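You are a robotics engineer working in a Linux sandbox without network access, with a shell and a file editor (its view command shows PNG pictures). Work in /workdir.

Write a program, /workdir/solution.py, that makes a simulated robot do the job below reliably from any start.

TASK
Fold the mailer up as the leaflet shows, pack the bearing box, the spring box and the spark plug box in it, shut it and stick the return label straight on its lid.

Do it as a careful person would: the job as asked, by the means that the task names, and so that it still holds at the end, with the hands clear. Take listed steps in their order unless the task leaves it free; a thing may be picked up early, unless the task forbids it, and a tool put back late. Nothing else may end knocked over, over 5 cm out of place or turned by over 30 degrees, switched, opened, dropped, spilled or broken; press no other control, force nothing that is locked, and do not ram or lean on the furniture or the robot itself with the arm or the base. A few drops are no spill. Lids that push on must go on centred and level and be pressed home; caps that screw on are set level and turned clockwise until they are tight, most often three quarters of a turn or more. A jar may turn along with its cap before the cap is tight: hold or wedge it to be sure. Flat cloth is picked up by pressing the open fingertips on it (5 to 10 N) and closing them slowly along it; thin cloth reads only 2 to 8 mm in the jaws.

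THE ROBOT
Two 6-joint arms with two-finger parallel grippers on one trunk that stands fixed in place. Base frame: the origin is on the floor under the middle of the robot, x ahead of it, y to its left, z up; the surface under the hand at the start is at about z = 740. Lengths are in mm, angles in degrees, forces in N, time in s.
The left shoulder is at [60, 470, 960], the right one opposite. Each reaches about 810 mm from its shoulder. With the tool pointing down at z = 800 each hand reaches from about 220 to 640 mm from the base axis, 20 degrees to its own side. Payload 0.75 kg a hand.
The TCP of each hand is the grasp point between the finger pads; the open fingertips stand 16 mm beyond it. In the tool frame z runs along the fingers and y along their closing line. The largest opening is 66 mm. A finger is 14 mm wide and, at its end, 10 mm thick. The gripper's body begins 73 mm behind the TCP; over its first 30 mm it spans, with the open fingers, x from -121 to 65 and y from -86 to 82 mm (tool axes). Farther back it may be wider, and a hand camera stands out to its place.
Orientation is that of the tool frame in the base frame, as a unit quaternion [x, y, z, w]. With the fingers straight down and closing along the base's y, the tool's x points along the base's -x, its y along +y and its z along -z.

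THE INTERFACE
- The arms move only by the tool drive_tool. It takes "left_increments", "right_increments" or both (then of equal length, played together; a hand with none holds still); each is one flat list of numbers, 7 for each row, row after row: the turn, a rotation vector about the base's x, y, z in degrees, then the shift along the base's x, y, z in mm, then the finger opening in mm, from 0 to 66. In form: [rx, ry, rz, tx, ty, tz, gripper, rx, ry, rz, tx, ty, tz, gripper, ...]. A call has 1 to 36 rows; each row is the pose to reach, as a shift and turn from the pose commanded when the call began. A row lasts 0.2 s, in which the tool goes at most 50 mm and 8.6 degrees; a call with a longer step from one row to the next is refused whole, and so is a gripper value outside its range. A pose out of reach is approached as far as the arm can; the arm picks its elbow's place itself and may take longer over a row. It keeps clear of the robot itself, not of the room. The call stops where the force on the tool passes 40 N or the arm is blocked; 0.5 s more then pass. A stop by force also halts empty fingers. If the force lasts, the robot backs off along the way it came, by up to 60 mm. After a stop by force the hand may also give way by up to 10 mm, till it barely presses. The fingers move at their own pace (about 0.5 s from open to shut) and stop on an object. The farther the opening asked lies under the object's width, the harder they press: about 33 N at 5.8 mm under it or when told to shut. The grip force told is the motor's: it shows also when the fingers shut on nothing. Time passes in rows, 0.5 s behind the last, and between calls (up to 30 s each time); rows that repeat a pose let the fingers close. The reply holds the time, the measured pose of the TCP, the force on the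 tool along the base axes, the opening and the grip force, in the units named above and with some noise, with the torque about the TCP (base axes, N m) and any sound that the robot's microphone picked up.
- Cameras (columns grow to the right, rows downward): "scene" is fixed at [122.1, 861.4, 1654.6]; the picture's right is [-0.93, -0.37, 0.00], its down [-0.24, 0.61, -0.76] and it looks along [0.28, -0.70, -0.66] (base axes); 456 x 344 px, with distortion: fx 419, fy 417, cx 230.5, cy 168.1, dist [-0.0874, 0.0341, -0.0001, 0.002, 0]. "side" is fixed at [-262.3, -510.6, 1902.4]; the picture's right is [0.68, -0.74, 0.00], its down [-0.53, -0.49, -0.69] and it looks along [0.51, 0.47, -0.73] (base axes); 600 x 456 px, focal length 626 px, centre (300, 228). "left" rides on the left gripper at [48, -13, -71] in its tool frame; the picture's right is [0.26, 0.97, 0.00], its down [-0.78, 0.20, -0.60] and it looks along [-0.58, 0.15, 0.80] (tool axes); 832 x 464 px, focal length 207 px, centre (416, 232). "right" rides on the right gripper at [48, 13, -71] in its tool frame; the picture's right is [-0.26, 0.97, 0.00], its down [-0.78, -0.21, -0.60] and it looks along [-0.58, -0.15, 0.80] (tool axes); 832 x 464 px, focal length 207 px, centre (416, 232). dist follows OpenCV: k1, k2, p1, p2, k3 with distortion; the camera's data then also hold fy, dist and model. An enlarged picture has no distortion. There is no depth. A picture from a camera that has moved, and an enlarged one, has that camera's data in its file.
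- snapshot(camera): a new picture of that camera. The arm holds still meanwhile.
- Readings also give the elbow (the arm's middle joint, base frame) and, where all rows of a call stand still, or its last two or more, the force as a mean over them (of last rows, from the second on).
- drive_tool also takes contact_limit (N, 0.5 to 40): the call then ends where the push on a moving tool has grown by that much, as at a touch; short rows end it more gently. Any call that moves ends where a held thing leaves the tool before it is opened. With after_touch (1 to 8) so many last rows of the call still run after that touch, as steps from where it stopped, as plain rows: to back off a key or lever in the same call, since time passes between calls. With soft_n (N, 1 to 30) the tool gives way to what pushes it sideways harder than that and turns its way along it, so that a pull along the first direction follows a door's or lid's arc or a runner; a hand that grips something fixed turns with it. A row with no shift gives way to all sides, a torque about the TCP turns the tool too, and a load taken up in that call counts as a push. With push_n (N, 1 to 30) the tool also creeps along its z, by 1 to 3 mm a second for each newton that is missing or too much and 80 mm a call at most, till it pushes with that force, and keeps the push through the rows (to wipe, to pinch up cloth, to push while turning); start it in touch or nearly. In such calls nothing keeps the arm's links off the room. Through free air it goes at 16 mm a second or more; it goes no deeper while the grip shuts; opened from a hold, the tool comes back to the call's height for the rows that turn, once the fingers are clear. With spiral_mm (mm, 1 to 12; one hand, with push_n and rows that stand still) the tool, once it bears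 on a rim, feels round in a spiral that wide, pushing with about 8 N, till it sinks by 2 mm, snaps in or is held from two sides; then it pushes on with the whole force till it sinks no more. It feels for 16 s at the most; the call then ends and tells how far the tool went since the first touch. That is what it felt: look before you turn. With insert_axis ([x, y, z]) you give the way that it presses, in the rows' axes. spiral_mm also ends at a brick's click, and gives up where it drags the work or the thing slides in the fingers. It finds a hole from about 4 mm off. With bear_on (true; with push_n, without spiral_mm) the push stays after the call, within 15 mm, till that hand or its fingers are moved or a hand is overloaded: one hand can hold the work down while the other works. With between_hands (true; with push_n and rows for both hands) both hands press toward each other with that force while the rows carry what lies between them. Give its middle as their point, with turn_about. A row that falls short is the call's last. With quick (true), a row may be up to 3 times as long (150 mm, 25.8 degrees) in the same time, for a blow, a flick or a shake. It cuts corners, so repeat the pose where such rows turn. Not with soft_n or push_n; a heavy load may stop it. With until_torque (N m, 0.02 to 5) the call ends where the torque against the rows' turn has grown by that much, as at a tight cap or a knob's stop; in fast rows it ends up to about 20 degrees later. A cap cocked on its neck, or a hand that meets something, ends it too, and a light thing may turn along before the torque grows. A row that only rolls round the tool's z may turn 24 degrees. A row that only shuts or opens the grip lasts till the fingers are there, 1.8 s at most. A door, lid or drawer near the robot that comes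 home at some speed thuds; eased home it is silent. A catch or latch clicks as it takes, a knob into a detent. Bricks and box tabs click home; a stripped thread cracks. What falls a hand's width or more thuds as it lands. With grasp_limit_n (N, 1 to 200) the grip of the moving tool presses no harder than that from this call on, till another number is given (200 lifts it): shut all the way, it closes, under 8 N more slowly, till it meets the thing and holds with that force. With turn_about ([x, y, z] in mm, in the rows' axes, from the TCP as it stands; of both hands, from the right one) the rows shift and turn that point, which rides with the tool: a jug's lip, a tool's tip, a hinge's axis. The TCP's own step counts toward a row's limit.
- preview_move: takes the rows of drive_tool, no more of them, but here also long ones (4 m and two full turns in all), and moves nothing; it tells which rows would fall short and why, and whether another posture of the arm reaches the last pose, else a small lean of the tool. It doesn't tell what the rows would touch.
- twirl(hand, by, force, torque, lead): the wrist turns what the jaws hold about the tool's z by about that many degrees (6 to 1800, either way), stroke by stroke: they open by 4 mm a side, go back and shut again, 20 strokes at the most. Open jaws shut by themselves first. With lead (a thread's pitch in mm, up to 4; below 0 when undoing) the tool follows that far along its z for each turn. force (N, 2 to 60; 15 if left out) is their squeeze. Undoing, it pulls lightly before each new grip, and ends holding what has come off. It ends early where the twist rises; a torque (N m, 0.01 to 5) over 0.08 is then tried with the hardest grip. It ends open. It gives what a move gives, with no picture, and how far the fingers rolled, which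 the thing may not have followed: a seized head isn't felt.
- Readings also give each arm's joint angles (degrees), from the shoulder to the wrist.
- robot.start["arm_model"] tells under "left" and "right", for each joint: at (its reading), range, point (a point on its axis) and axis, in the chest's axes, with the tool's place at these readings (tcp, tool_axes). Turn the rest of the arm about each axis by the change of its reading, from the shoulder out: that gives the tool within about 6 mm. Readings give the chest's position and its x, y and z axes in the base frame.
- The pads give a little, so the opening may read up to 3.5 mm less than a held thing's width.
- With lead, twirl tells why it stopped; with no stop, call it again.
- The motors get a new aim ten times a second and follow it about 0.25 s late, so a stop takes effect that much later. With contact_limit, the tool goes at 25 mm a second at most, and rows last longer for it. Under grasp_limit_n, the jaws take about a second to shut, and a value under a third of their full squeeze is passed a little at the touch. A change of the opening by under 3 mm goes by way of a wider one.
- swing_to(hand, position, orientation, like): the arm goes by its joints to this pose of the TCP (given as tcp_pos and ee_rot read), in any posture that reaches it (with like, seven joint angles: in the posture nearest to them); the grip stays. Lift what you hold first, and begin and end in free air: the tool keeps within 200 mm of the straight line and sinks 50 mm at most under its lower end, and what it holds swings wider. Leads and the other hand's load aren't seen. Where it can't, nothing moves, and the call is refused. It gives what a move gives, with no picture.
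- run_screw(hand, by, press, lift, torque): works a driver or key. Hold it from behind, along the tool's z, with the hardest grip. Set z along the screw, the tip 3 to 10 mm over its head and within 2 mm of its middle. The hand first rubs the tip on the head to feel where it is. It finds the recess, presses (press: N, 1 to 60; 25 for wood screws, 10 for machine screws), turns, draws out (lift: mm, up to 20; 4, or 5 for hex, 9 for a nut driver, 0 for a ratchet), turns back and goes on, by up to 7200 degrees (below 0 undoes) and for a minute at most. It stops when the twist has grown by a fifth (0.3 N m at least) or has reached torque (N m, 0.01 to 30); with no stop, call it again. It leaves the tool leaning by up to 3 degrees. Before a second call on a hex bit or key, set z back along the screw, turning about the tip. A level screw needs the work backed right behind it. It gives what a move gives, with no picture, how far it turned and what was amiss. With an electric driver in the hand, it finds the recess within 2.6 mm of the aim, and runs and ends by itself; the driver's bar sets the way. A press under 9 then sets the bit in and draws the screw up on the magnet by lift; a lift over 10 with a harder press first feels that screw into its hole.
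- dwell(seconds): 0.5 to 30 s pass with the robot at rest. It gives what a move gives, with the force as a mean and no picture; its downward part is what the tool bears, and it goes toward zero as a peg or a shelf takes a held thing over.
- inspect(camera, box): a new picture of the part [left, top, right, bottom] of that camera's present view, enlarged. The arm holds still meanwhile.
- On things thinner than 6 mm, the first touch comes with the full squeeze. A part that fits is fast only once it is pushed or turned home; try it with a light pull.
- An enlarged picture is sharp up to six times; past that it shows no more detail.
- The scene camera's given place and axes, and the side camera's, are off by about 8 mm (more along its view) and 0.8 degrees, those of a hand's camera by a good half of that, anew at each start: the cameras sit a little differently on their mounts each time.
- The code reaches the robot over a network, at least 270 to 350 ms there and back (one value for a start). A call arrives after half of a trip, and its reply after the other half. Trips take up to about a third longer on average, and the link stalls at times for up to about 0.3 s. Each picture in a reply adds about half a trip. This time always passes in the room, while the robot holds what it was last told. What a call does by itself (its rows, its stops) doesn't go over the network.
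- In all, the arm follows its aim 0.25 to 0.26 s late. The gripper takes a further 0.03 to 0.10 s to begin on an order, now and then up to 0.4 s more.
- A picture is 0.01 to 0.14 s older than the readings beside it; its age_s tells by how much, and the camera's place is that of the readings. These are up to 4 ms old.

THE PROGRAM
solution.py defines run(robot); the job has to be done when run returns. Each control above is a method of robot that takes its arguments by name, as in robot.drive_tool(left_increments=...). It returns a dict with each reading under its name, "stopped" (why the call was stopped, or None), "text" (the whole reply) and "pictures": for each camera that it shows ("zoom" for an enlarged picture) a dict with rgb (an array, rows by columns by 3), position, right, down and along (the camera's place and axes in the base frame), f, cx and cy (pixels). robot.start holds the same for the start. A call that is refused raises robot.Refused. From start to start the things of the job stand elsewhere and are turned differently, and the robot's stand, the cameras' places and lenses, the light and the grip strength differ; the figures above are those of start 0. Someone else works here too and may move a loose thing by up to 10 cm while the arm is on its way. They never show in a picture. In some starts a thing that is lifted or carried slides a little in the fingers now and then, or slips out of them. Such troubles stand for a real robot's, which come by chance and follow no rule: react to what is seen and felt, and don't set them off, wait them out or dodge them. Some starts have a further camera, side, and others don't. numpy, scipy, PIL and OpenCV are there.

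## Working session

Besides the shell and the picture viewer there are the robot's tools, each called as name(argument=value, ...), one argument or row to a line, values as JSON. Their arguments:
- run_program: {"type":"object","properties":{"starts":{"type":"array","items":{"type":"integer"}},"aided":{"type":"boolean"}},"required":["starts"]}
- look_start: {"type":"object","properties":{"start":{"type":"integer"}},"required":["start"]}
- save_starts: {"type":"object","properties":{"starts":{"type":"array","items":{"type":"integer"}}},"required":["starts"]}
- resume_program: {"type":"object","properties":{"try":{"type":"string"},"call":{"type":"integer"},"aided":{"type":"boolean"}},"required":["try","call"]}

Start 0 reads:
time: 0.0
left_tcp_pos: [284.6, 756.8, 1056.0]
left_ee_rot: [-0.001, 1.0, -0.014, -0.011]
left_force: [0.0, -1.6, -0.2]
left_wrist_torque: [0.05, 0.0, 0.01]
left_opening: 66.0
left_finger_force: 0.1
left_joint angles: [-51.9, 2.3, 0.0, 88.0, -0.1, 91.8, -51.9]
left_elbow: [104.1, 522.4, 1256.2]
right_tcp_pos: [346.6, -71.9, 978.7]
right_ee_rot: [-0.001, 1.0, -0.006, -0.004]
right_force: [-0.3, -0.5, 0.4]
right_wrist_torque: [0.02, 0.05, -0.03]
right_opening: 66.0
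right_finger_force: 0.0
right_joint angles: [54.3, 28.1, 0.0, 65.4, 0.0, 87.4, 54.2]
right_elbow: [174.1, -314.3, 1194.2]
chest position: [-0.2, 0.2, 959.9]
chest axes: [[1.0, 0.0, 0.0], [0.0, 1.0, 0.0], [0.0, 0.0, 1.0]]
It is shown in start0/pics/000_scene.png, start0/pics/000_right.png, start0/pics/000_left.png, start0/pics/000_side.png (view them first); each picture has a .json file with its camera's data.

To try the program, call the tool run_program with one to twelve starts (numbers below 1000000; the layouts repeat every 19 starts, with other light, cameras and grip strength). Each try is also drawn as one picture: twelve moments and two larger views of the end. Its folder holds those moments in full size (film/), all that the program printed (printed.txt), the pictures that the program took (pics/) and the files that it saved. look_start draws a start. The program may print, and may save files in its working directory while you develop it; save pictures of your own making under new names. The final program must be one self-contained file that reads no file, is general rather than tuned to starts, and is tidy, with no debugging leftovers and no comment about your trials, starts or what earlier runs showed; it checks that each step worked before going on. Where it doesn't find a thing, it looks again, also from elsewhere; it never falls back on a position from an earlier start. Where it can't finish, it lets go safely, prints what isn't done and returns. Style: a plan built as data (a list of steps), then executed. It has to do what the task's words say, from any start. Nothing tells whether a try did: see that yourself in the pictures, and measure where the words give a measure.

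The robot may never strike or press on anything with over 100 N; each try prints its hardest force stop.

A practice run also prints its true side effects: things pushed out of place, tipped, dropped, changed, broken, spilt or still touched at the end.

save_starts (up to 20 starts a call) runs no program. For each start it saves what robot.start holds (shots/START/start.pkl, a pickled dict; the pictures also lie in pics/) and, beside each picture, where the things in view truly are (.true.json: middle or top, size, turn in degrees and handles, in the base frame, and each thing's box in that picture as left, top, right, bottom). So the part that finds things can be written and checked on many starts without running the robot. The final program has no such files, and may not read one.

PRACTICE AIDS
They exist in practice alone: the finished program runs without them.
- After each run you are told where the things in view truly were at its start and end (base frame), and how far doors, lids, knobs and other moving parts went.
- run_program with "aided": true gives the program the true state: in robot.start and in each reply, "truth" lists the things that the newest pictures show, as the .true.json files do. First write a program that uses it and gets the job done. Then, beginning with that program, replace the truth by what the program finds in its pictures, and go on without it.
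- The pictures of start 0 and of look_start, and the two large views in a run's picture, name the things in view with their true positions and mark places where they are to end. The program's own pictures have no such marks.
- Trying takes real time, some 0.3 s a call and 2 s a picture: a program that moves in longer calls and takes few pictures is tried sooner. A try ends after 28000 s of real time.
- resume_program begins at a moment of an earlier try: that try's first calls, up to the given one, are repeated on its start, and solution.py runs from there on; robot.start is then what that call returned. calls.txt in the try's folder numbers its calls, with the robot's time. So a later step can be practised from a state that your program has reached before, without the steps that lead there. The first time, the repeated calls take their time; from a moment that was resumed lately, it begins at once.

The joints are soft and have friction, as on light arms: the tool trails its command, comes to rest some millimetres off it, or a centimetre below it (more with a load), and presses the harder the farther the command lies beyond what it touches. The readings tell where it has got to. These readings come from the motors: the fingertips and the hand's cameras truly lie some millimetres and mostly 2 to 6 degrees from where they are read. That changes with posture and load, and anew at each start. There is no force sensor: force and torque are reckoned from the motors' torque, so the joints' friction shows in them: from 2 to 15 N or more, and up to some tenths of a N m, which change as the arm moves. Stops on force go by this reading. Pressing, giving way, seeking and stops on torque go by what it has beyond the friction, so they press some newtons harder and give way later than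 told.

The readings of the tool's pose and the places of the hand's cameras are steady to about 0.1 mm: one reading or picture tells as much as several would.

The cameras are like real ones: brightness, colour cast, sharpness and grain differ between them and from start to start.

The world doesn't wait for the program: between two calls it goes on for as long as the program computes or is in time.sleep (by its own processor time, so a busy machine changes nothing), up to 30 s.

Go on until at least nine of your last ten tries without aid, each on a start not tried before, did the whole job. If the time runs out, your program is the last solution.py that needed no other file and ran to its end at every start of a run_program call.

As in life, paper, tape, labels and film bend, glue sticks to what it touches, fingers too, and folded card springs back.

```bash
cd /workdir && ls -laR . | head -50 && nproc && free -g && python3 -c "import sys; print(sys.version)" && pip list 2>/dev/null | head -60
```

```text
.:
total 16
drwxr-xr-x  4 agent agent 4096 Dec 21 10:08 .
drwxr-xr-x 22 root  root  4096 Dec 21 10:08 ..
drwxr-xr-x  2 agent agent 4096 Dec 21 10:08 pics
drwxr-xr-x  3 agent agent 4096 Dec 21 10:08 start0

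./pics:
total 8
drwxr-xr-x 2 agent agent 4096 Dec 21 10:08 .
drwxr-xr-x 4 agent agent 4096 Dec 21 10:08 ..

./start0:
total 12
drwxr-xr-x 3 agent agent 4096 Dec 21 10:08 .
drwxr-xr-x 4 agent agent 4096 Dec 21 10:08 ..
drwxr-xr-x 2 agent agent 4096 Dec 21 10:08 pics

./start0/pics:
total 1592
drwxr-xr-x 2 agent agent   4096 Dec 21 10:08 .
drwxr-xr-x 3 agent agent   4096 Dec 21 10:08 ..
-rw-r--r-- 1 agent agent    197 Jan  1  1970 000_left.json
-rw-r--r-- 1 agent agent 512236 Jan  1  1970 000_left.png
-rw-r--r-- 1 agent agent    198 Jan  1  1970 000_right.json
-rw-r--r-- 1 agent agent 473268 Jan  1  1970 000_right.png
-rw-r--r-- 1 agent agent    274 Jan  1  1970 000_scene.json
-rw-r--r-- 1 agent agent 234131 Jan  1  1970 000_scene.png
-rw-r--r-- 1 agent agent    198 Jan  1  1970 000_side.json
-rw-r--r-- 1 agent agent 375830 Jan  1  1970 000_side.png
2
               total        used        free      shared  buff/cache   available
Mem:               3           0           3           0           0           3
Swap:              0           0           0
3.13.15 (main, Aug  5 2026, 12:25:43) [GCC 15.3.0]
```

View /workdir/start0/pics/000_scene.png

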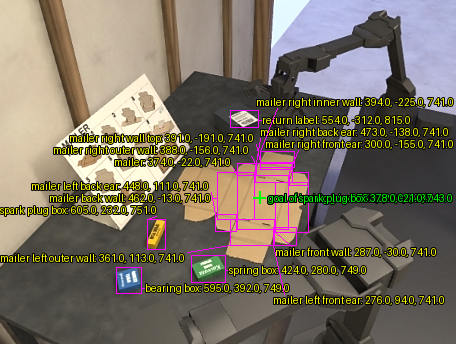

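View /workdir/start0/pics/000_side.png

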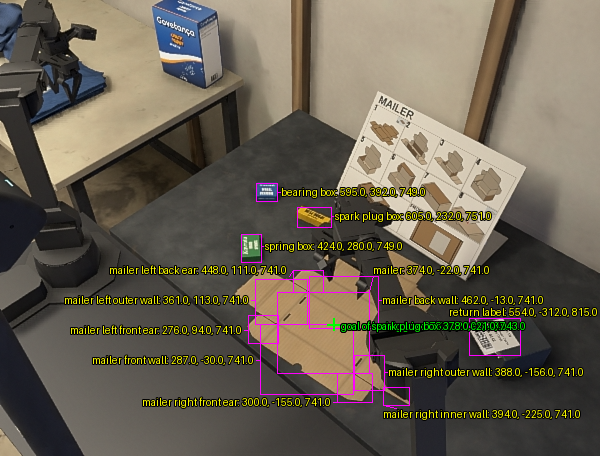

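View /workdir/start0/pics/000_left.png

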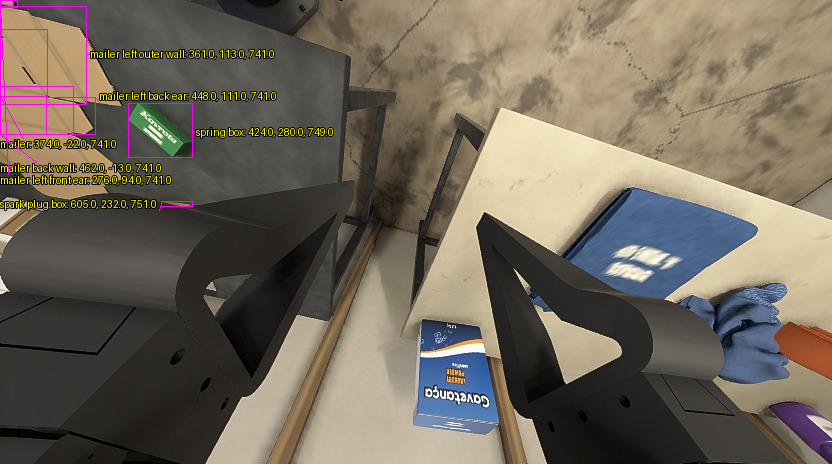

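View /workdir/start0/pics/000_right.png

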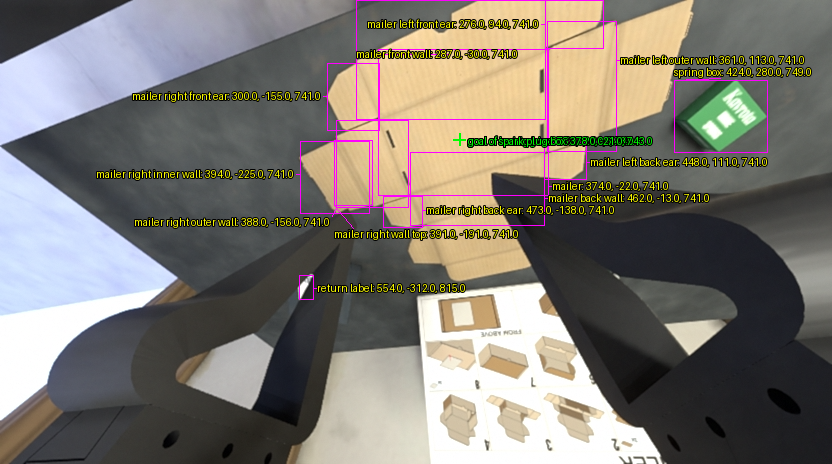

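save_starts(
  starts=[0,1,2,3,4,5,6,7,8,9,10,11,12,13,14,15,16,17,18],
)

```text
shots/0: start.pkl, pics/000_scene.true.json, pics/000_right.true.json, pics/000_left.true.json, pics/000_side.true.json
shots/1: start.pkl, pics/000_scene.true.json, pics/000_right.true.json, pics/000_left.true.json, pics/000_side.true.json
shots/2: start.pkl, pics/000_scene.true.json, pics/000_right.true.json, pics/000_left.true.json, pics/000_side.true.json
shots/3: start.pkl, pics/000_scene.true.json, pics/000_right.true.json, pics/000_left.true.json, pics/000_side.true.json
shots/4: start.pkl, pics/000_scene.true.json, pics/000_right.true.json, pics/000_left.true.json, pics/000_side.true.json
shots/5: start.pkl, pics/000_scene.true.json, pics/000_right.true.json, pics/000_left.true.json, pics/000_side.true.json
shots/6: start.pkl, pics/000_scene.true.json, pics/000_right.true.json, pics/000_left.true.json, pics/000_side.true.json
shots/7: start.pkl, pics/000_scene.true.json, pics/000_right.true.json, pics/000_left.true.json, pics/000_side.true.json
shots/8: start.pkl, pics/000_scene.true.json, pics/000_right.true.json, pics/000_left.true.json, pics/000_side.true.json
shots/9: start.pkl, pics/000_scene.true.json, pics/000_right.true.json, pics/000_left.true.json, pics/000_side.true.json
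shots/10: start.pkl, pics/000_scene.true.json, pics/000_right.true.json, pics/000_left.true.json, pics/000_side.true.json
shots/11: start.pkl, pics/000_scene.true.json, pics/000_right.true.json, pics/000_left.true.json, pics/000_side.true.json
shots/12: start.pkl, pics/000_scene.true.json, pics/000_right.true.json, pics/000_left.true.json, pics/000_side.true.json
shots/13: start.pkl, pics/000_scene.true.json, pics/000_right.true.json, pics/000_left.true.json, pics/000_side.true.json
shots/14: start.pkl, pics/000_scene.true.json, pics/000_right.true.json, pics/000_left.true.json, pics/000_side.true.json
shots/15: start.pkl, pics/000_scene.true.json, pics/000_right.true.json, pics/000_left.true.json, pics/000_side.true.json
shots/16: start.pkl, pics/000_scene.true.json, pics/000_right.true.json, pics/000_left.true.json, pics/000_side.true.json
shots/17: start.pkl, pics/000_scene.true.json, pics/000_right.true.json, pics/000_left.true.json, pics/000_side.true.json
shots/18: start.pkl, pics/000_scene.true.json, pics/000_right.true.json, pics/000_left.true.json, pics/000_side.true.json
```

```bash
cd /workdir && cat start0/pics/*.json; python3 -c "
import numpy, scipy, cv2, PIL
print(numpy.__version__, scipy.__version__, cv2.__version__, PIL.__version__)
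import importlib
for m in ['matplotlib','skimage','mujoco','numba','sklearn','torch']:
    try:
        importlib.import_module(m); print(m,'ok')
    except Exception as e: print(m,'no')
"; which gcc g++ cc
```

```text
{"position": [238.4, 745.4, 1127.5], "right": [-0.2575, 0.9661, -0.0205], "down": [0.7892, 0.2225, 0.5724], "along": [0.5575, 0.1313, -0.8197], "f": 206.8, "cx": 416.0, "cy": 232.0, "age_s": 0.035}{"position": [298.5, -58.3, 1049.3], "right": [0.2548, 0.9669, -0.0133], "down": [0.7812, -0.1977, 0.5922], "along": [0.5699, -0.1612, -0.8057], "f": 206.8, "cx": 416.0, "cy": 232.0, "age_s": 0.038}{"position": [122.1, 861.4, 1654.6], "right": [-0.9283, -0.3719, 0.0], "down": [-0.2439, 0.6087, -0.755], "along": [0.2808, -0.7008, -0.6558], "f": 419.0, "cx": 230.5, "cy": 168.1, "fy": 417.0, "dist": [-0.0874, 0.0341, -0.0001, 0.002, 0], "model": "radial", "age_s": 0.028}{"position": [-262.3, -510.6, 1902.4], "right": [0.6777, -0.7353, 0.0], "down": [-0.5338, -0.4919, -0.6878], "along": [0.5058, 0.4661, -0.7259], "f": 626.4, "cx": 300.0, "cy": 228.0, "age_s": 0.027}2.3.5 1.16.1 4.12.0 12.3.0
matplotlib no
skimage no
mujoco ok
numba no
sklearn no
torch nowhich: no gcc in (/usr/local/sbin:/usr/local/bin:/usr/sbin:/usr/bin:/sbin:/bin)
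which: no g++ in (/usr/local/sbin:/usr/local/bin:/usr/sbin:/usr/bin:/sbin:/bin)
which: no cc in (/usr/local/sbin:/usr/local/bin:/usr/sbin:/usr/bin:/sbin:/bin)
```

```bash
cd /workdir && ls shots/0 shots/0/pics && cat shots/0/pics/000_scene.true.json | python3 -m json.tool --compact | head -c 9000; echo; python3 -c "
import pickle
s=pickle.load(open('shots/0/start.pkl','rb'))
for k,v in s.items():
    if k=='pictures':
        for c,p in v.items(): print(c,{a:(b if a!='rgb' else b.shape) for a,b in p.items()})
    else: print(k,repr(v))
"
```

```text
shots/0:
pics
start.pkl

shots/0/pics:
000_left.json
000_left.png
000_left.true.json
000_right.json
000_right.png
000_right.true.json
000_scene.json
000_scene.png
000_scene.true.json
000_side.json
000_side.png
000_side.true.json
{"time_s":0.0,"things":[{"name":"mailer","centre":[374.0,-22.0,741.0],"size":[206.0,113.0,3.0],"yaw":-84.0,"tilt":0,"foot_top_z":[740.0,743.0],"box":[237,175,288,229]},{"name":"bearing box","centre":[595.0,392.0,749.0],"size":[54.0,54.0,19.0],"yaw":-48.0,"tilt":0,"foot_top_z":[740.0,759.0],"box":[116,267,141,293]},{"name":"mailer inside","top":[378.0,-21.0,743.0],"size":[162.0,86.0],"yaw":-84.0},{"name":"spring box","centre":[424.0,280.0,749.0],"size":[75.0,46.0,18.0],"yaw":48.0,"tilt":0,"foot_top_z":[740.0,758.0],"box":[191,255,225,282]},{"name":"spark plug box","centre":[605.0,232.0,751.0],"size":[88.0,24.0,22.0],"yaw":101.0,"tilt":0,"foot_top_z":[740.0,762.0],"box":[147,219,165,249]},{"name":"return label","centre":[554.0,-312.0,815.0],"size":[70.0,80.0,0.0],"yaw":-120.0,"tilt":0,"foot_top_z":[814.0,816.0],"box":[230,110,258,127]},{"name":"mailer front wall","centre":[287.0,-30.0,741.0],"moves":"turns","axis":[-0.1,1.0,0.0],"pivot":[318.0,-27.0,741.0],"now":0.0,"shut_open":[90.0,0.0],"box":[275,182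,308,232]},{"name":"mailer right outer wall","centre":[388.0,-156.0,741.0],"moves":"turns","axis":[-1.0,-0.1,0.0],"pivot":[384.0,-125.0,741.0],"now":-0.0,"shut_open":[90.0,0.0],"box":[255,163,292,182]},{"name":"mailer right front ear","centre":[300.0,-155.0,741.0],"handles":[[306.0,-174.0,741.0]],"moves":"turns","axis":[-1.0,-0.1,0.0],"pivot":[296.0,-130.0,741.0],"now":-0.0,"shut_open":[90.0,0.0],"box":[289,172,308,185]},{"name":"mailer right wall top","centre":[391.0,-191.0,741.0],"moves":"turns","axis":[-1.0,-0.1,0.0],"pivot":[391.0,-187.0,741.0],"now":0.0,"shut_open":[90.0,0.0],"box":[260,162,292,169]},{"name":"mailer back wall","centre":[462.0,-13.0,741.0],"moves":"turns","axis":[0.1,-1.0,0.0],"pivot":[430.0,-16.0,741.0],"now":-0.0,"shut_open":[90.0,0.0],"box":[217,172,254,219]},{"name":"mailer right back ear","centre":[473.0,-138.0,741.0],"handles":[[471.0,-157.0,741.0]],"moves":"turns","axis":[-1.0,-0.1,0.0],"pivot":[472.0,-112.0,741.0],"now":0.0,"shut_open":[90.0,0.0],"box":[237,163,256,175]},{"name":"mailer right inner wall","centre":[394.0,-225.0,741.0],"handles":[[397.0,-248.0,741.0]],"moves":"turns","axis":[-1.0,-0.1,0.0],"pivot":[391.0,-194.0,741.0],"now":0.0,"shut_open":[90.0,0.0],"box":[260,151,294,167]},{"name":"mailer left front ear","centre":[276.0,94.0,741.0],"handles":[[278.0,114.0,741.0]],"moves":"turns","axis":[1.0,0.1,0.0],"pivot":[276.0,69.0,741.0],"now":-0.0,"shut_open":[90.0,0.0],"box":[273,227,296,245]},{"name":"mailer left outer wall","centre":[361.0,113.0,741.0],"moves":"turns","axis":[1.0,0.1,0.0],"pivot":[364.0,81.0,741.0],"now":-0.0,"shut_open":[90.0,0.0],"box":[230,219,274,245]},{"name":"mailer left back ear","centre":[448.0,111.0,741.0],"handles":[[442.0,130.0,741.0]],"moves":"turns","axis":[1.0,0.1,0.0],"pivot":[453.0,86.0,741.0],"now":0.0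,"shut_open":[90.0,0.0],"box":[215,214,236,231]}]}

stopped None
text 'time: 0.0\nleft_tcp_pos: [284.6, 756.8, 1056.0]\nleft_ee_rot: [-0.001, 1.0, -0.014, -0.011]\nleft_force: [0.0, -1.6, -0.2]\nleft_wrist_torque: [0.05, 0.0, 0.01]\nleft_opening: 66.0\nleft_finger_force: 0.1\nleft_joint angles: [-51.9, 2.3, 0.0, 88.0, -0.1, 91.8, -51.9]\nleft_elbow: [104.1, 522.4, 1256.2]\nright_tcp_pos: [346.6, -71.9, 978.7]\nright_ee_rot: [-0.001, 1.0, -0.006, -0.004]\nright_force: [-0.3, -0.5, 0.4]\nright_wrist_torque: [0.02, 0.05, -0.03]\nright_opening: 66.0\nright_finger_force: 0.0\nright_joint angles: [54.3, 28.1, 0.0, 65.4, 0.0, 87.4, 54.2]\nright_elbow: [174.1, -314.3, 1194.2]\nchest position: [-0.2, 0.2, 959.9]\nchest axes: [[1.0, 0.0, 0.0], [0.0, 1.0, 0.0], [0.0, 0.0, 1.0]]'
time 0.0
left_tcp_pos [284.6, 756.8, 1056.0]
left_ee_rot [-0.001, 1.0, -0.014, -0.011]
left_force [0.0, -1.6, -0.2]
left_wrist_torque [0.05, 0.0, 0.01]
left_opening 66.0
left_finger_force 0.1
left_joint angles [-51.9, 2.3, 0.0, 88.0, -0.1, 91.8, -51.9]
left_elbow [104.1, 522.4, 1256.2]
right_tcp_pos [346.6, -71.9, 978.7]
right_ee_rot [-0.001, 1.0, -0.006, -0.004]
right_force [-0.3, -0.5, 0.4]
right_wrist_torque [0.02, 0.05, -0.03]
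right_opening 66.0
right_finger_force 0.0
right_joint angles [54.3, 28.1, 0.0, 65.4, 0.0, 87.4, 54.2]
right_elbow [174.1, -314.3, 1194.2]
chest position [-0.2, 0.2, 959.9]
chest axes [[1.0, 0.0, 0.0], [0.0, 1.0, 0.0], [0.0, 0.0, 1.0]]
scene {'position': array([ 122.1,  861.4, 1654.6]), 'right': array([-0.9283, -0.3719,  0.    ]), 'down': array([-0.2439,  0.6087, -0.755 ]), 'along': array([ 0.2808, -0.7008, -0.6558]), 'f': 419.0, 'cx': 230.5, 'cy': 168.1, 'fy': 417.0, 'dist': array([-0.0874,  0.0341, -0.0001,  0.002 ,  0.    ]), 'model': 'radial', 'age_s': 0.028, 'rgb': (344, 456, 3)}
right {'position': array([ 298.5,  -58.3, 1049.3]), 'right': array([ 0.2548,  0.9669, -0.0133]), 'down': array([ 0.7812, -0.1977,  0.5922]), 'along': array([ 0.5699, -0.1612, -0.8057]), 'f': 206.8, 'cx': 416.0, 'cy': 232.0, 'age_s': 0.038, 'rgb': (464, 832, 3)}
left {'position': array([ 238.4,  745.4, 1127.5]), 'right': array([-0.2575,  0.9661, -0.0205]), 'down': array([0.7892, 0.2225, 0.5724]), 'along': array([ 0.5575,  0.1313, -0.8197]), 'f': 206.8, 'cx': 416.0, 'cy': 232.0, 'age_s': 0.035, 'rgb': (464, 832, 3)}
side {'position': array([-262.3, -510.6, 1902.4]), 'right': array([ 0.6777, -0.7353,  0.    ]), 'down': array([-0.5338, -0.4919, -0.6878]), 'along': array([ 0.5058,  0.4661, -0.7259]), 'f': 626.4, 'cx': 300.0, 'cy': 228.0, 'age_s': 0.027, 'rgb': (456, 600, 3)}
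arm_model {'left': {'at': [-51.88, 2.29, 0.0, 88.02, -0.07, 91.77, -51.86], 'range': [[-175.0, 175.0], [-104.0, 70.0], [0.0, 0.0], [2.0, 178.0], [-175.0, 175.0], [-105.0, 126.0], [-175.0, 175.0]], 'point': [[60.0, 470.0, -48.0], [60.0, 470.0, 0.0], [60.0, 470.0, 0.0], [104.1, 526.2, 297.4], [227.6, 683.6, 296.3], [289.3, 762.3, 295.7], [286.8, 759.3, 191.1]], 'axis': [[0.0, 0.0, -1.0], [-0.7868, 0.6173, 0.0], [0.0, 0.0, 0.0], [-0.7868, 0.6173, 0.0], [-0.6172, -0.7868, 0.0055], [-0.7868, 0.6173, 0.0013], [0.0235, 0.0279, 0.9993]], 'slides': [False, False, False, False, False, False, False], 'tcp': [284.7, 756.7, 96.1], 'tool_axes': [[-0.9997, -0.0009, 0.0227], [-0.0016, 0.9996, -0.0278], [-0.0227, -0.0279, -0.9994]]}, 'right': {'at': [54.26, 28.1, 0.0, 65.38, 0.01, 87.36, 54.15], 'range': [[-175.0, 175.0], [-104.0, 70.0], [0.0, 0.0], [2.0, 178.0], [-175.0, 175.0], [-105.0, 126.0], [-175.0, 175.0]], 'point': [[60.0, -470.0, -48.1], [60.0, -470.0, 0.0], [60.0, -470.0, 0.0], [173.2, -312.7, 236.6], [289.8, -150.6, 224.5], [348.1, -69.6, 218.4], [347.2, -70.9, 113.7]], 'axis': [[0.0, 0.0, 1.0], [-0.8117, 0.5841, 0.0], [0.0, 0.0, 0.0], [-0.8117, 0.5841, 0.0], [0.5831, 0.8102, -0.0607], [-0.8116, 0.5842, 0.0002], [-0.0087, -0.0118, -0.9999]], 'slides': [False, False, False, False, False, False, False], 'tcp': [346.5, -72.0, 18.7], 'tool_axes': [[-1.0, -0.001, 0.0079], [-0.0011, 0.9999, -0.0118], [-0.0079, -0.0118, -0.9999]]}}
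```

```bash
cd /workdir && mkdir -p w && cat > w/mont.py <<'E'
import sys, cv2, numpy as np
def mont(files, out, cols=3, scale=1.0, labels=None):
    ims=[cv2.imread(f) if isinstance(f,str) else f for f in files]
    if scale!=1: ims=[cv2.resize(i,None,fx=scale,fy=scale,interpolation=cv2.INTER_AREA if scale<1 else cv2.INTER_CUBIC) for i in ims]
    h=max(i.shape[0] for i in ims); w=max(i.shape[1] for i in ims)
    rows=(len(ims)+cols-1)//cols
    M=np.zeros((rows*h,cols*w,3),np.uint8)
    for k,i in enumerate(ims):
        r,c=divmod(k,cols); M[r*h:r*h+i.shape[0],c*w:c*w+i.shape[1]]=i
        l=labels[k] if labels else (files[k].split('/')[-1] if isinstance(files[k],str) else str(k))
        cv2.putText(M,l,(c*w+3,r*h+14),0,0.45,(0,255,255),1)
    cv2.imwrite(out,M)
if __name__=='__main__':
    mont(sys.argv[4:],sys.argv[1],int(sys.argv[2]),float(sys.argv[3]))
E
python3 - <<'E'
import sys; sys.path.insert(0,'w')
from mont import mont
import json,pickle,os
mont([f'shots/{i}/pics/000_scene.png' for i in range(0,12)],'w/a.png',4,1,[str(i) for i in range(12)])
mont([f'shots/{i}/pics/000_scene.png' for i in range(12,19)],'w/b.png',4,1,[str(i) for i in range(12,19)])
for i in range(19):
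    T={}
    for c in ['scene','side','left','right']:
        f=f'shots/{i}/pics/000_{c}.true.json'
        if os.path.exists(f):
            for t in json.load(open(f))['things']: T[t['name']]=t
    s=pickle.load(open(f'shots/{i}/start.pkl','rb'))
    print(i, list(s['pictures']), s['left_tcp_pos'], s['right_tcp_pos'], s['pictures']['scene']['position'])
    for n in T:
        if 'moves' not in T[n]: print('   ',n,T[n].get('centre',T[n].get('top')),T[n]['size'],T[n]['yaw'])
E
```

```text
0 ['scene', 'right', 'left', 'side'] [284.6, 756.8, 1056.0] [346.6, -71.9, 978.7] [ 122.1  861.4 1654.6]
    mailer [374.0, -22.0, 741.0] [206.0, 113.0, 3.0] -84.0
    bearing box [595.0, 392.0, 749.0] [54.0, 54.0, 19.0] -48.0
    mailer inside [378.0, -21.0, 743.0] [162.0, 86.0] -84.0
    spring box [424.0, 280.0, 749.0] [75.0, 46.0, 18.0] 48.0
    spark plug box [605.0, 232.0, 751.0] [88.0, 24.0, 22.0] 101.0
    return label [554.0, -312.0, 815.0] [70.0, 80.0, 0.0] -120.0
1 ['scene', 'right', 'left', 'side'] [384.0, 228.6, 976.5] [345.4, -76.4, 974.7] [   73.8 -1040.3  1552.9]
    mailer [310.0, 23.0, 741.0] [206.0, 113.0, 3.0] -80.0
    bearing box [428.0, 274.0, 749.0] [54.0, 54.0, 19.0] -46.0
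    mailer inside [314.0, 24.0, 743.0] [162.0, 86.0] -80.0
    spring box [553.0, 358.0, 749.0] [75.0, 46.0, 18.0] 2.0
    spark plug box [565.0, 244.0, 751.0] [88.0, 24.0, 22.0] 173.0
    return label [598.0, -316.0, 815.0] [70.0, 80.0, 0.0] -78.0
2 ['scene', 'right', 'left', 'side'] [317.9, 156.1, 1032.8] [333.4, -119.1, 1007.2] [ 819.6  415.8 1666.7]
    mailer [342.0, -66.0, 741.0] [206.0, 113.0, 3.0] -107.0
    bearing box [541.0, 364.0, 749.0] [54.0, 54.0, 19.0] -149.0
    mailer inside [346.0, -67.0, 743.0] [162.0, 86.0] -107.0
    spring box [575.0, 189.0, 749.0] [75.0, 46.0, 18.0] -44.0
    spark plug box [460.0, 235.0, 751.0] [88.0, 24.0, 22.0] 104.0
    return label [635.0, -400.0, 815.0] [70.0, 80.0, 0.0] -129.0
3 ['scene', 'right', 'left', 'side'] [380.7, 322.6, 972.1] [289.5, 3.8, 948.7] [ 731.4 -900.1 1602.5]
    mailer [281.0, 66.0, 741.0] [206.0, 113.0, 3.0] -81.0
    bearing box [438.0, 456.0, 749.0] [54.0, 54.0, 19.0] -156.0
    mailer inside [285.0, 66.0, 743.0] [162.0, 86.0] -81.0
    spring box [596.0, 275.0, 749.0] [75.0, 46.0, 18.0] 117.0
    spark plug box [418.0, 329.0, 751.0] [88.0, 24.0, 22.0] -141.0
    return label [402.0, -305.0, 815.0] [70.0, 80.0, 0.0] -61.0
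4 ['scene', 'right', 'left', 'side'] [426.8, 367.6, 1035.3] [285.6, -52.7, 1076.2] [ -80.5 -446.2 1567.5]
    mailer [346.0, 52.0, 741.0] [206.0, 113.0, 3.0] -113.0
    bearing box [511.0, 381.0, 749.0] [54.0, 54.0, 19.0] 169.0
    mailer inside [349.0, 50.0, 743.0] [162.0, 86.0] -113.0
    spring box [602.0, 274.0, 749.0] [75.0, 46.0, 18.0] -28.0
    spark plug box [310.0, 335.0, 751.0] [88.0, 24.0, 22.0] -79.0
    return label [436.0, -357.0, 815.0] [70.0, 80.0, 0.0] -66.0
5 ['scene', 'right', 'left', 'side'] [439.8, 277.7, 999.4] [283.7, -61.0, 1055.3] [ 138.7  513.4 1579.6]
    mailer [465.0, 20.0, 741.0] [206.0, 113.0, 3.0] 106.0
    bearing box [551.0, 372.0, 749.0] [54.0, 54.0, 19.0] -24.0
    mailer inside [461.0, 19.0, 743.0] [162.0, 86.0] 106.0
    spring box [332.0, 302.0, 749.0] [75.0, 46.0, 18.0] 6.0
    spark plug box [670.0, 286.0, 751.0] [88.0, 24.0, 22.0] -102.0
    return label [440.0, -383.0, 815.0] [70.0, 80.0, 0.0] -73.0
6 ['scene', 'right', 'left', 'side'] [334.4, 348.8, 993.3] [353.9, -15.1, 995.7] [  14.2 1412.9 1722.3]
    mailer [350.0, 54.0, 741.0] [206.0, 113.0, 3.0] -74.0
    bearing box [527.0, 413.0, 749.0] [54.0, 54.0, 19.0] 84.0
    mailer inside [354.0, 55.0, 743.0] [162.0, 86.0] -74.0
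    spring box [377.0, 371.0, 749.0] [75.0, 46.0, 18.0] 9.0
    spark plug box [436.0, 281.0, 751.0] [88.0, 24.0, 22.0] -114.0
    return label [469.0, -239.0, 815.0] [70.0, 80.0, 0.0] -91.0
7 ['scene', 'right', 'left', 'side'] [319.8, 152.1, 1043.4] [345.4, -78.5, 1023.7] [ 225.   726.4 1407.7]
    mailer [341.0, -58.0, 741.0] [206.0, 113.0, 3.0] -72.0
    bearing box [378.0, 350.0, 749.0] [54.0, 54.0, 19.0] 80.0
    mailer inside [345.0, -56.0, 743.0] [162.0, 86.0] -72.0
    spring box [603.0, 205.0, 749.0] [75.0, 46.0, 18.0] -155.0
    spark plug box [318.0, 221.0, 751.0] [88.0, 24.0, 22.0] 16.0
    return label [500.0, -309.0, 815.0] [70.0, 80.0, 0.0] -90.0
8 ['scene', 'right', 'left', 'side'] [308.0, 343.4, 1051.9] [289.1, 10.0, 948.1] [ 189.2 -658.6 1408.7]
    mailer [330.0, 39.0, 741.0] [206.0, 113.0, 3.0] -86.0
    bearing box [405.0, 373.0, 749.0] [54.0, 54.0, 19.0] -7.0
    mailer inside [334.0, 39.0, 743.0] [162.0, 86.0] -86.0
    spring box [446.0, 529.0, 749.0] [75.0, 46.0, 18.0] 155.0
    spark plug box [294.0, 346.0, 751.0] [88.0, 24.0, 22.0] 39.0
    return label [451.0, -312.0, 815.0] [70.0, 80.0, 0.0] -82.0
9 ['scene', 'right', 'left', 'side'] [330.9, 342.0, 1013.2] [289.4, 5.1, 987.9] [ 708.1  725.4 1488.1]
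    mailer [279.0, 47.0, 741.0] [206.0, 113.0, 3.0] -91.0
    bearing box [337.0, 500.0, 749.0] [54.0, 54.0, 19.0] 116.0
    mailer inside [283.0, 47.0, 743.0] [162.0, 86.0] -91.0
    spring box [511.0, 237.0, 749.0] [75.0, 46.0, 18.0] -91.0
    spark plug box [479.0, 423.0, 751.0] [88.0, 24.0, 22.0] 7.0
    return label [451.0, -361.0, 815.0] [70.0, 80.0, 0.0] -86.0
10 ['scene', 'right', 'left', 'side'] [386.8, 217.1, 972.1] [389.2, -152.3, 949.9] [ 155.9  776.  1398.4]
    mailer [357.0, -96.0, 741.0] [206.0, 113.0, 3.0] -59.0
    bearing box [501.0, 156.0, 749.0] [54.0, 54.0, 19.0] 104.0
    mailer inside [360.0, -94.0, 743.0] [162.0, 86.0] -59.0
    spring box [437.0, 379.0, 749.0] [75.0, 46.0, 18.0] 136.0
    spark plug box [444.0, 259.0, 751.0] [88.0, 24.0, 22.0] 20.0
    return label [602.0, -296.0, 815.0] [70.0, 80.0, 0.0] -93.0
11 ['scene', 'right', 'left', 'side'] [359.1, 214.7, 1040.0] [337.3, -105.4, 1006.3] [ 766.3  569.8 1476.4]
    mailer [246.0, -76.0, 741.0] [206.0, 113.0, 3.0] -119.0
    bearing box [331.0, 279.0, 749.0] [54.0, 54.0, 19.0] 108.0
    mailer inside [249.0, -78.0, 743.0] [162.0, 86.0] -119.0
    spring box [352.0, 372.0, 749.0] [75.0, 46.0, 18.0] -70.0
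    spark plug box [444.0, 228.0, 751.0] [88.0, 24.0, 22.0] 161.0
    return label [454.0, -435.0, 815.0] [70.0, 80.0, 0.0] -50.0
12 ['scene', 'right', 'left', 'side'] [374.1, 258.6, 1027.5] [280.4, -74.1, 1048.0] [ 213.2 -823.5 1401.8]
    mailer [317.0, 3.0, 741.0] [206.0, 113.0, 3.0] -93.0
    bearing box [303.0, 391.0, 749.0] [54.0, 54.0, 19.0] -157.0
    mailer inside [321.0, 3.0, 743.0] [162.0, 86.0] -93.0
    spring box [586.0, 172.0, 749.0] [75.0, 46.0, 18.0] 45.0
    spark plug box [491.0, 305.0, 751.0] [88.0, 24.0, 22.0] 15.0
    return label [517.0, -401.0, 815.0] [70.0, 80.0, 0.0] -120.0
13 ['scene', 'right', 'left', 'side'] [347.0, 338.1, 1027.4] [289.8, -15.0, 1042.6] [ 198.  -567.2 1458.9]
    mailer [329.0, 16.0, 741.0] [206.0, 113.0, 3.0] -89.0
    bearing box [503.0, 439.0, 749.0] [54.0, 54.0, 19.0] 165.0
    mailer inside [333.0, 16.0, 743.0] [162.0, 86.0] -89.0
    spring box [468.0, 249.0, 749.0] [75.0, 46.0, 18.0] -161.0
    spark plug box [594.0, 366.0, 751.0] [88.0, 24.0, 22.0] -113.0
    return label [452.0, -254.0, 815.0] [70.0, 80.0, 0.0] -103.0
14 ['scene', 'right', 'left', 'side'] [390.4, 266.3, 1040.4] [348.0, -64.2, 1005.4] [ 150.3  937.9 1732.7]
    mailer [368.0, 41.0, 741.0] [206.0, 113.0, 3.0] -100.0
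    bearing box [742.0, 273.0, 749.0] [54.0, 54.0, 19.0] -8.0
    mailer inside [372.0, 40.0, 743.0] [162.0, 86.0] -100.0
    spring box [505.0, 355.0, 749.0] [75.0, 46.0, 18.0] -138.0
    spark plug box [387.0, 374.0, 751.0] [88.0, 24.0, 22.0] 79.0
    return label [590.0, -357.0, 815.0] [70.0, 80.0, 0.0] -81.0
15 ['scene', 'right', 'left', 'side'] [422.5, 301.7, 1043.2] [286.9, -42.9, 1052.8] [ 147.9 1142.7 1535.4]
    mailer [443.0, -13.0, 741.0] [206.0, 113.0, 3.0] 72.0
    bearing box [290.0, 376.0, 749.0] [54.0, 54.0, 19.0] 149.0
    mailer inside [439.0, -11.0, 743.0] [162.0, 86.0] 72.0
    spring box [511.0, 294.0, 749.0] [75.0, 46.0, 18.0] -65.0
    spark plug box [377.0, 242.0, 751.0] [88.0, 24.0, 22.0] 160.0
    return label [596.0, -289.0, 815.0] [70.0, 80.0, 0.0] -100.0
16 ['scene', 'right', 'left', 'side'] [395.9, 134.5, 973.6] [330.5, -126.8, 987.5] [ 404.  -752.  1418.5]
    mailer [350.0, -137.0, 741.0] [206.0, 113.0, 3.0] -94.0
    bearing box [463.0, 213.0, 749.0] [54.0, 54.0, 19.0] 100.0
    mailer inside [354.0, -137.0, 743.0] [162.0, 86.0] -94.0
    spring box [658.0, 266.0, 749.0] [75.0, 46.0, 18.0] 122.0
    spark plug box [309.0, 340.0, 751.0] [88.0, 24.0, 22.0] -133.0
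    return label [480.0, -356.0, 815.0] [70.0, 80.0, 0.0] -91.0
17 ['scene', 'right', 'left', 'side'] [338.6, 245.6, 1070.1] [350.2, -48.3, 974.4] [    8.  -1358.   1698.4]
    mailer [353.0, 51.0, 741.0] [206.0, 113.0, 3.0] -76.0
    bearing box [294.0, 352.0, 749.0] [54.0, 54.0, 19.0] 91.0
    mailer inside [356.0, 51.0, 743.0] [162.0, 86.0] -76.0
    spring box [506.0, 366.0, 749.0] [75.0, 46.0, 18.0] 135.0
    spark plug box [387.0, 300.0, 751.0] [88.0, 24.0, 22.0] -41.0
    return label [576.0, -278.0, 815.0] [70.0, 80.0, 0.0] -108.0
18 ['scene', 'right', 'left', 'side'] [315.5, 162.3, 1079.8] [391.5, -146.8, 973.9] [  73.6 -822.6 1401. ]
    mailer [283.0, -32.0, 741.0] [206.0, 113.0, 3.0] -73.0
    bearing box [305.0, 370.0, 749.0] [54.0, 54.0, 19.0] -114.0
    mailer inside [287.0, -31.0, 743.0] [162.0, 86.0] -73.0
    spring box [391.0, 259.0, 749.0] [75.0, 46.0, 18.0] -121.0
    spark plug box [497.0, 241.0, 751.0] [88.0, 24.0, 22.0] 178.0
    return label [314.0, -453.0, 815.0] [70.0, 80.0, 0.0] -83.0
```

View /workdir/w/a.png

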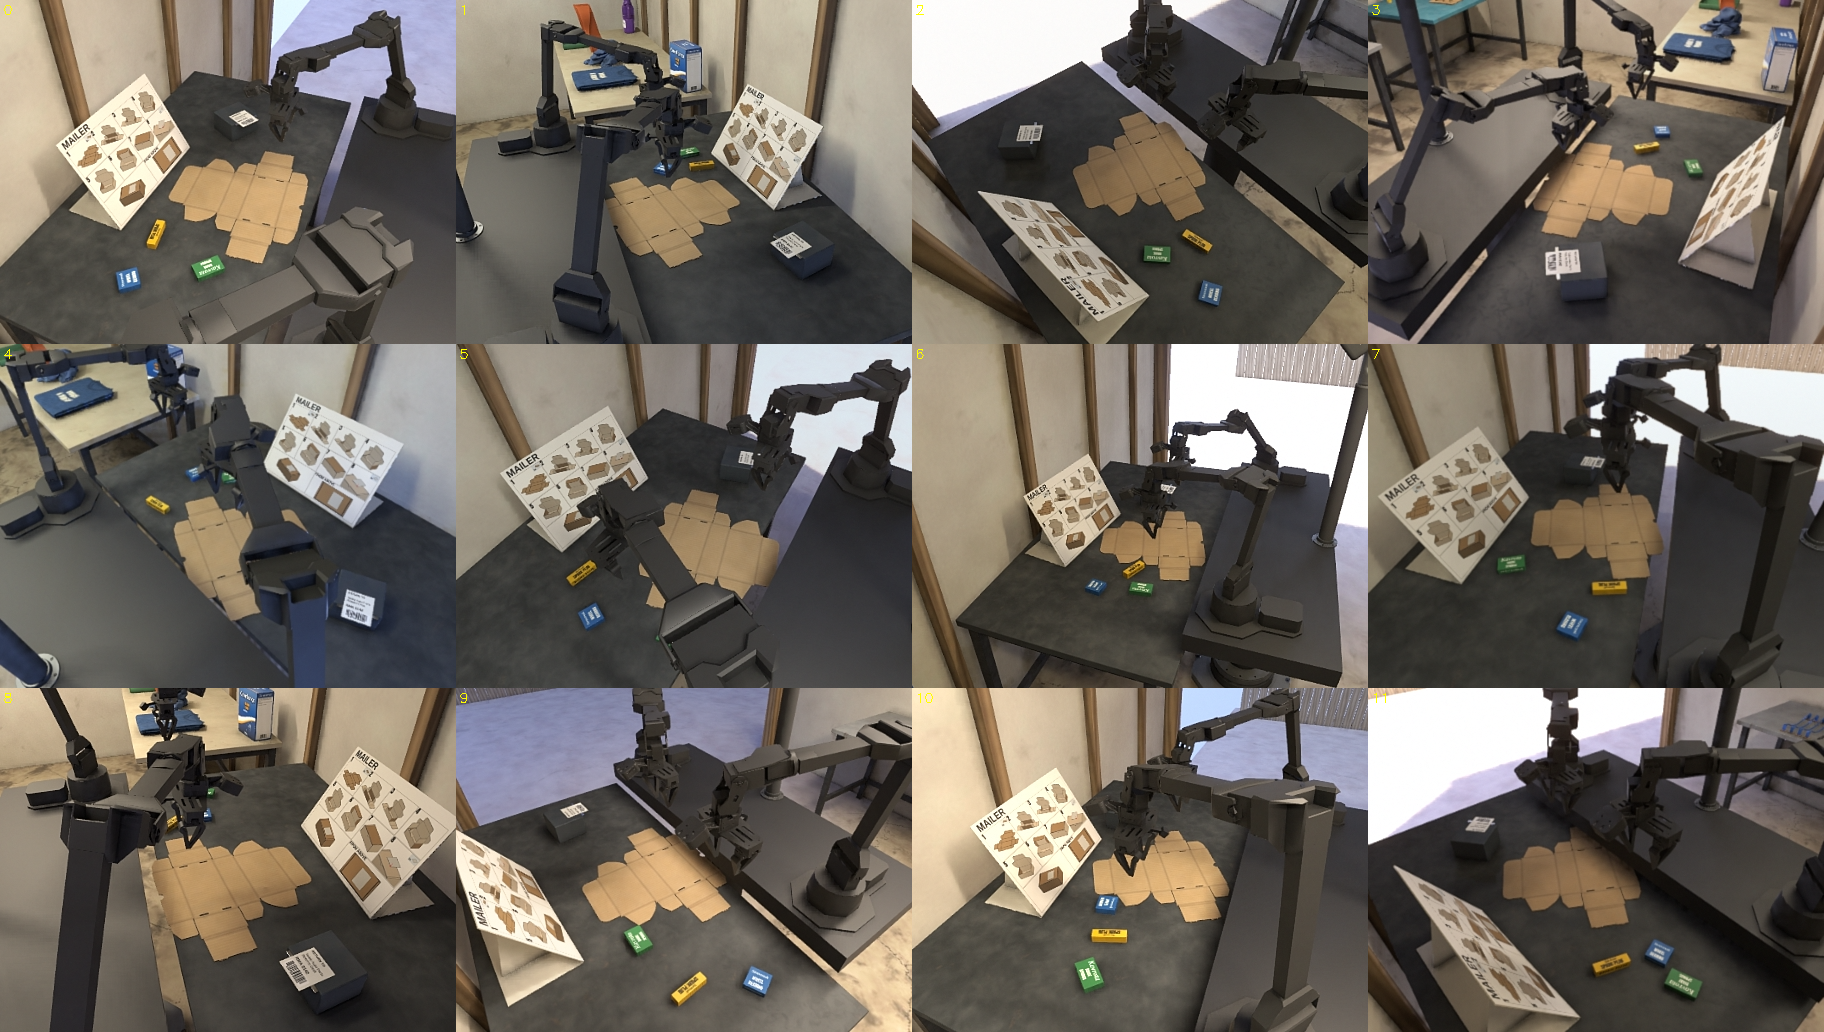

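```bash
cd /workdir && cat > solution.py <<'E'
import numpy as np
def run(robot):
    z=np.zeros(7); 
    r=robot.drive_tool(right_increments=sum([[0,0,0,-10*i/2,-40*i,10*i,66] for i in range(1,11)],[]))
    print(r['text'])
    print(list(r['pictures']))
    for b in ([335,85,535,285],[360,95,430,165],[410,115,480,185],[455,140,525,210],[345,140,415,210],[390,170,460,240],[420,195,500,275],[340,190,420,270],[230,230,450,420],[460,305,560,385]):
        r=robot.inspect(camera='side',box=b)
    print(r['text'])
    for b in ([160,140,320,280],[205,95,270,150],[50,70,200,230]):
        r=robot.inspect(camera='scene',box=b)
    print({k:(v if k!='rgb' else v.shape) for k,v in r['pictures']['zoom'].items()})
    print([m for m in dir(robot) if not m.startswith('_')])
E
```

```text
(no output)
```

run_program(
  starts=[0],
  aided=true,
)

```text
start 0: the program ran to its end; ended at 10 s after 14 calls; force stops 0; side effects: none; picture: runs/002_start0/film.png
truly, at the start (base frame, mm): mailer middle [374.0, -22.0, 741.0], turned -84.0 degrees; bearing box middle [595.0, 392.0, 749.0], turned -48.0 degrees; mailer inside top [378.0, -21.0, 743.0], turned -84.0 degrees; spring box middle [424.0, 280.0, 749.0], turned 48.0 degrees; spark plug box middle [605.0, 232.0, 751.0], turned 101.0 degrees; return label middle [554.0, -312.0, 815.0], turned -120.0 degrees; mailer front wall middle [287.0, -30.0, 741.0], turned to 0.0 degrees (shut 90.0, open 0.0); mailer right outer wall middle [388.0, -156.0, 741.0], turned to -0.0 degrees (shut 90.0, open 0.0); mailer right front ear middle [300.0, -155.0, 741.0], turned to -0.0 degrees (shut 90.0, open 0.0); mailer right wall top middle [391.0, -191.0, 741.0], turned to 0.0 degrees (shut 90.0, open 0.0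); mailer back wall middle [462.0, -13.0, 741.0], turned to -0.0 degrees (shut 90.0, open 0.0); mailer right back ear middle [473.0, -138.0, 741.0], turned to 0.0 degrees (shut 90.0, open 0.0); mailer right inner wall middle [394.0, -225.0, 741.0], turned to 0.0 degrees (shut 90.0, open 0.0); mailer left front ear middle [276.0, 94.0, 741.0], turned to -0.0 degrees (shut 90.0, open 0.0); mailer left outer wall middle [361.0, 113.0, 741.0], turned to -0.0 degrees (shut 90.0, open 0.0); mailer left back ear middle [448.0, 111.0, 741.0], turned to 0.0 degrees (shut 90.0, open 0.0)
truly, at the end (base frame, mm): mailer middle [374.0, -22.0, 741.0], turned -84.0 degrees; bearing box middle [595.0, 392.0, 749.0], turned -48.0 degrees; mailer inside top [378.0, -21.0, 743.0], turned -84.0 degrees; spring box middle [424.0, 280.0, 749.0], turned 48.0 degrees; spark plug box middle [605.0, 232.0, 751.0], turned 101.0 degrees; return label middle [554.0, -312.0, 815.0], turned -120.0 degrees; mailer right inner wall middle [394.0, -225.0, 741.0], turned to 0.0 degrees (shut 90.0, open 0.0); label feeder middle [591.0, -334.0, 777.0], turned -120.0 degrees
truly, parts that move: mailer front wall turns from 90 (shut) to 0 (open) degrees: 0 at the start, 0 to 0 on the way, 0 at the end; mailer right outer wall turns from 90 (shut) to 0 (open) degrees: -0 at the start, -0 to -0 on the way, -0 at the end; mailer right front ear turns from 90 (shut) to 0 (open) degrees: -0 at the start, -0 to -0 on the way, -0 at the end; mailer right wall top turns from 90 (shut) to 0 (open) degrees: 0 at the start, 0 to 0 on the way, 0 at the end; mailer back wall turns from 90 (shut) to 0 (open) degrees: -0 at the start, -0 to -0 on the way, -0 at the end; mailer right back ear turns from 90 (shut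) to 0 (open) degrees: 0 at the start, 0 to 0 on the way, 0 at the end; mailer right inner wall turns from 90 (shut) to 0 (open) degrees: 0 at the start, 0 to 0 on the way, 0 at the end; mailer left front ear turns from 90 (shut) to 0 (open) degrees: -0 at the start, -0 to -0 on the way, -0 at the end
time: 2.8
left_tcp_pos: [284.6, 756.8, 1055.9]
left_ee_rot: [-0.001, 1.0, -0.014, -0.011]
left_force: [1.2, 1.3, 0.9]
left_wrist_torque: [-0.1, 0.07, -0.01]
left_opening: 66.0
left_finger_force: 0.1
left_joint angles: [-51.9, 2.3, 0.0, 88.1, -0.1, 91.8, -51.9]
left_elbow: [104.1, 522.4, 1256.2]
right_tcp_pos: [297.0, -469.5, 1079.7]
right_ee_rot: [-0.001, 1.0, 0.004, -0.012]
right_force: [0.9, 0.7, -3.5]
right_wrist_torque: [0.04, -0.16, -0.01]
right_opening: 66.0
right_finger_force: 0.1
right_joint angles: [-0.3, -22.1, 0.0, 108.4, 0.5, 95.1, -0.5]
right_elbow: [0.1, -470.1, 1261.9]
right joints allow a turn about the tool's z of: [170.0, -170.0]
chest position: [-0.2, 0.2, 959.9]
chest axes: [[1.0, 0.0, 0.0], [0.0, 1.0, 0.0], [0.0, 0.0, 1.0]]
[]
5.70 times; it has an f, cx and cy of its own
{'position': array([ 122.1,  861.4, 1654.6]), 'right': array([-0.9283, -0.3719,  0.    ]), 'down': array([-0.2439,  0.6087, -0.755 ]), 'along': array([ 0.2808, -0.7008, -0.6558]), 'f': 885.0, 'cx': 455.2, 'cy': 212.7, 'age_s': 0.045, 'rgb': (347, 456, 3)}
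['Refused', 'start']
```

```bash
cd /workdir && ls runs/002_start0 runs/002_start0/*/ && cat runs/002_start0/calls.txt | cut -c1-200; python3 w/mont.py w/a.png 3 1 $(ls runs/002_start0/pics/*zoom*.png | head -6);  python3 w/mont.py w/b.png 3 1 $(ls runs/002_start0/pics/*zoom*.png | tail -n +7)
```

```text
runs/002_start0:
calls.txt
film
film.png
pics
printed.txt
solution.py

runs/002_start0/film/:
00_0s.png
01_0s.png
02_0s.png
03_6s.png
04_6s.png
05_6s.png
06_6s.png
07_6s.png
08_6s.png
09_10s.png
10_10s.png
11_10s.png

runs/002_start0/pics/:
000_left.json
000_left.png
000_right.json
000_right.png
000_scene.json
000_scene.png
000_side.json
000_side.png
002_zoom.json
002_zoom.png
003_zoom.json
003_zoom.png
004_zoom.json
004_zoom.png
005_zoom.json
005_zoom.png
006_zoom.json
006_zoom.png
008_zoom.json
008_zoom.png
009_zoom.json
009_zoom.png
010_zoom.json
010_zoom.png
011_zoom.json
011_zoom.png
012_zoom.json
012_zoom.png
013_zoom.json
013_zoom.png
014_zoom.json
014_zoom.png
015_zoom.json
015_zoom.png
1 2.8 s drive_tool
2 3.1 s inspect
3 3.6 s inspect
4 4.1 s inspect
5 4.6 s inspect
6 5.3 s inspect
7 5.8 s inspect
8 6.3 s inspect
9 6.8 s inspect
10 7.3 s inspect
11 7.8 s inspect
12 8.3 s inspect
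13 8.8 s inspect
14 9.3 s inspect
```

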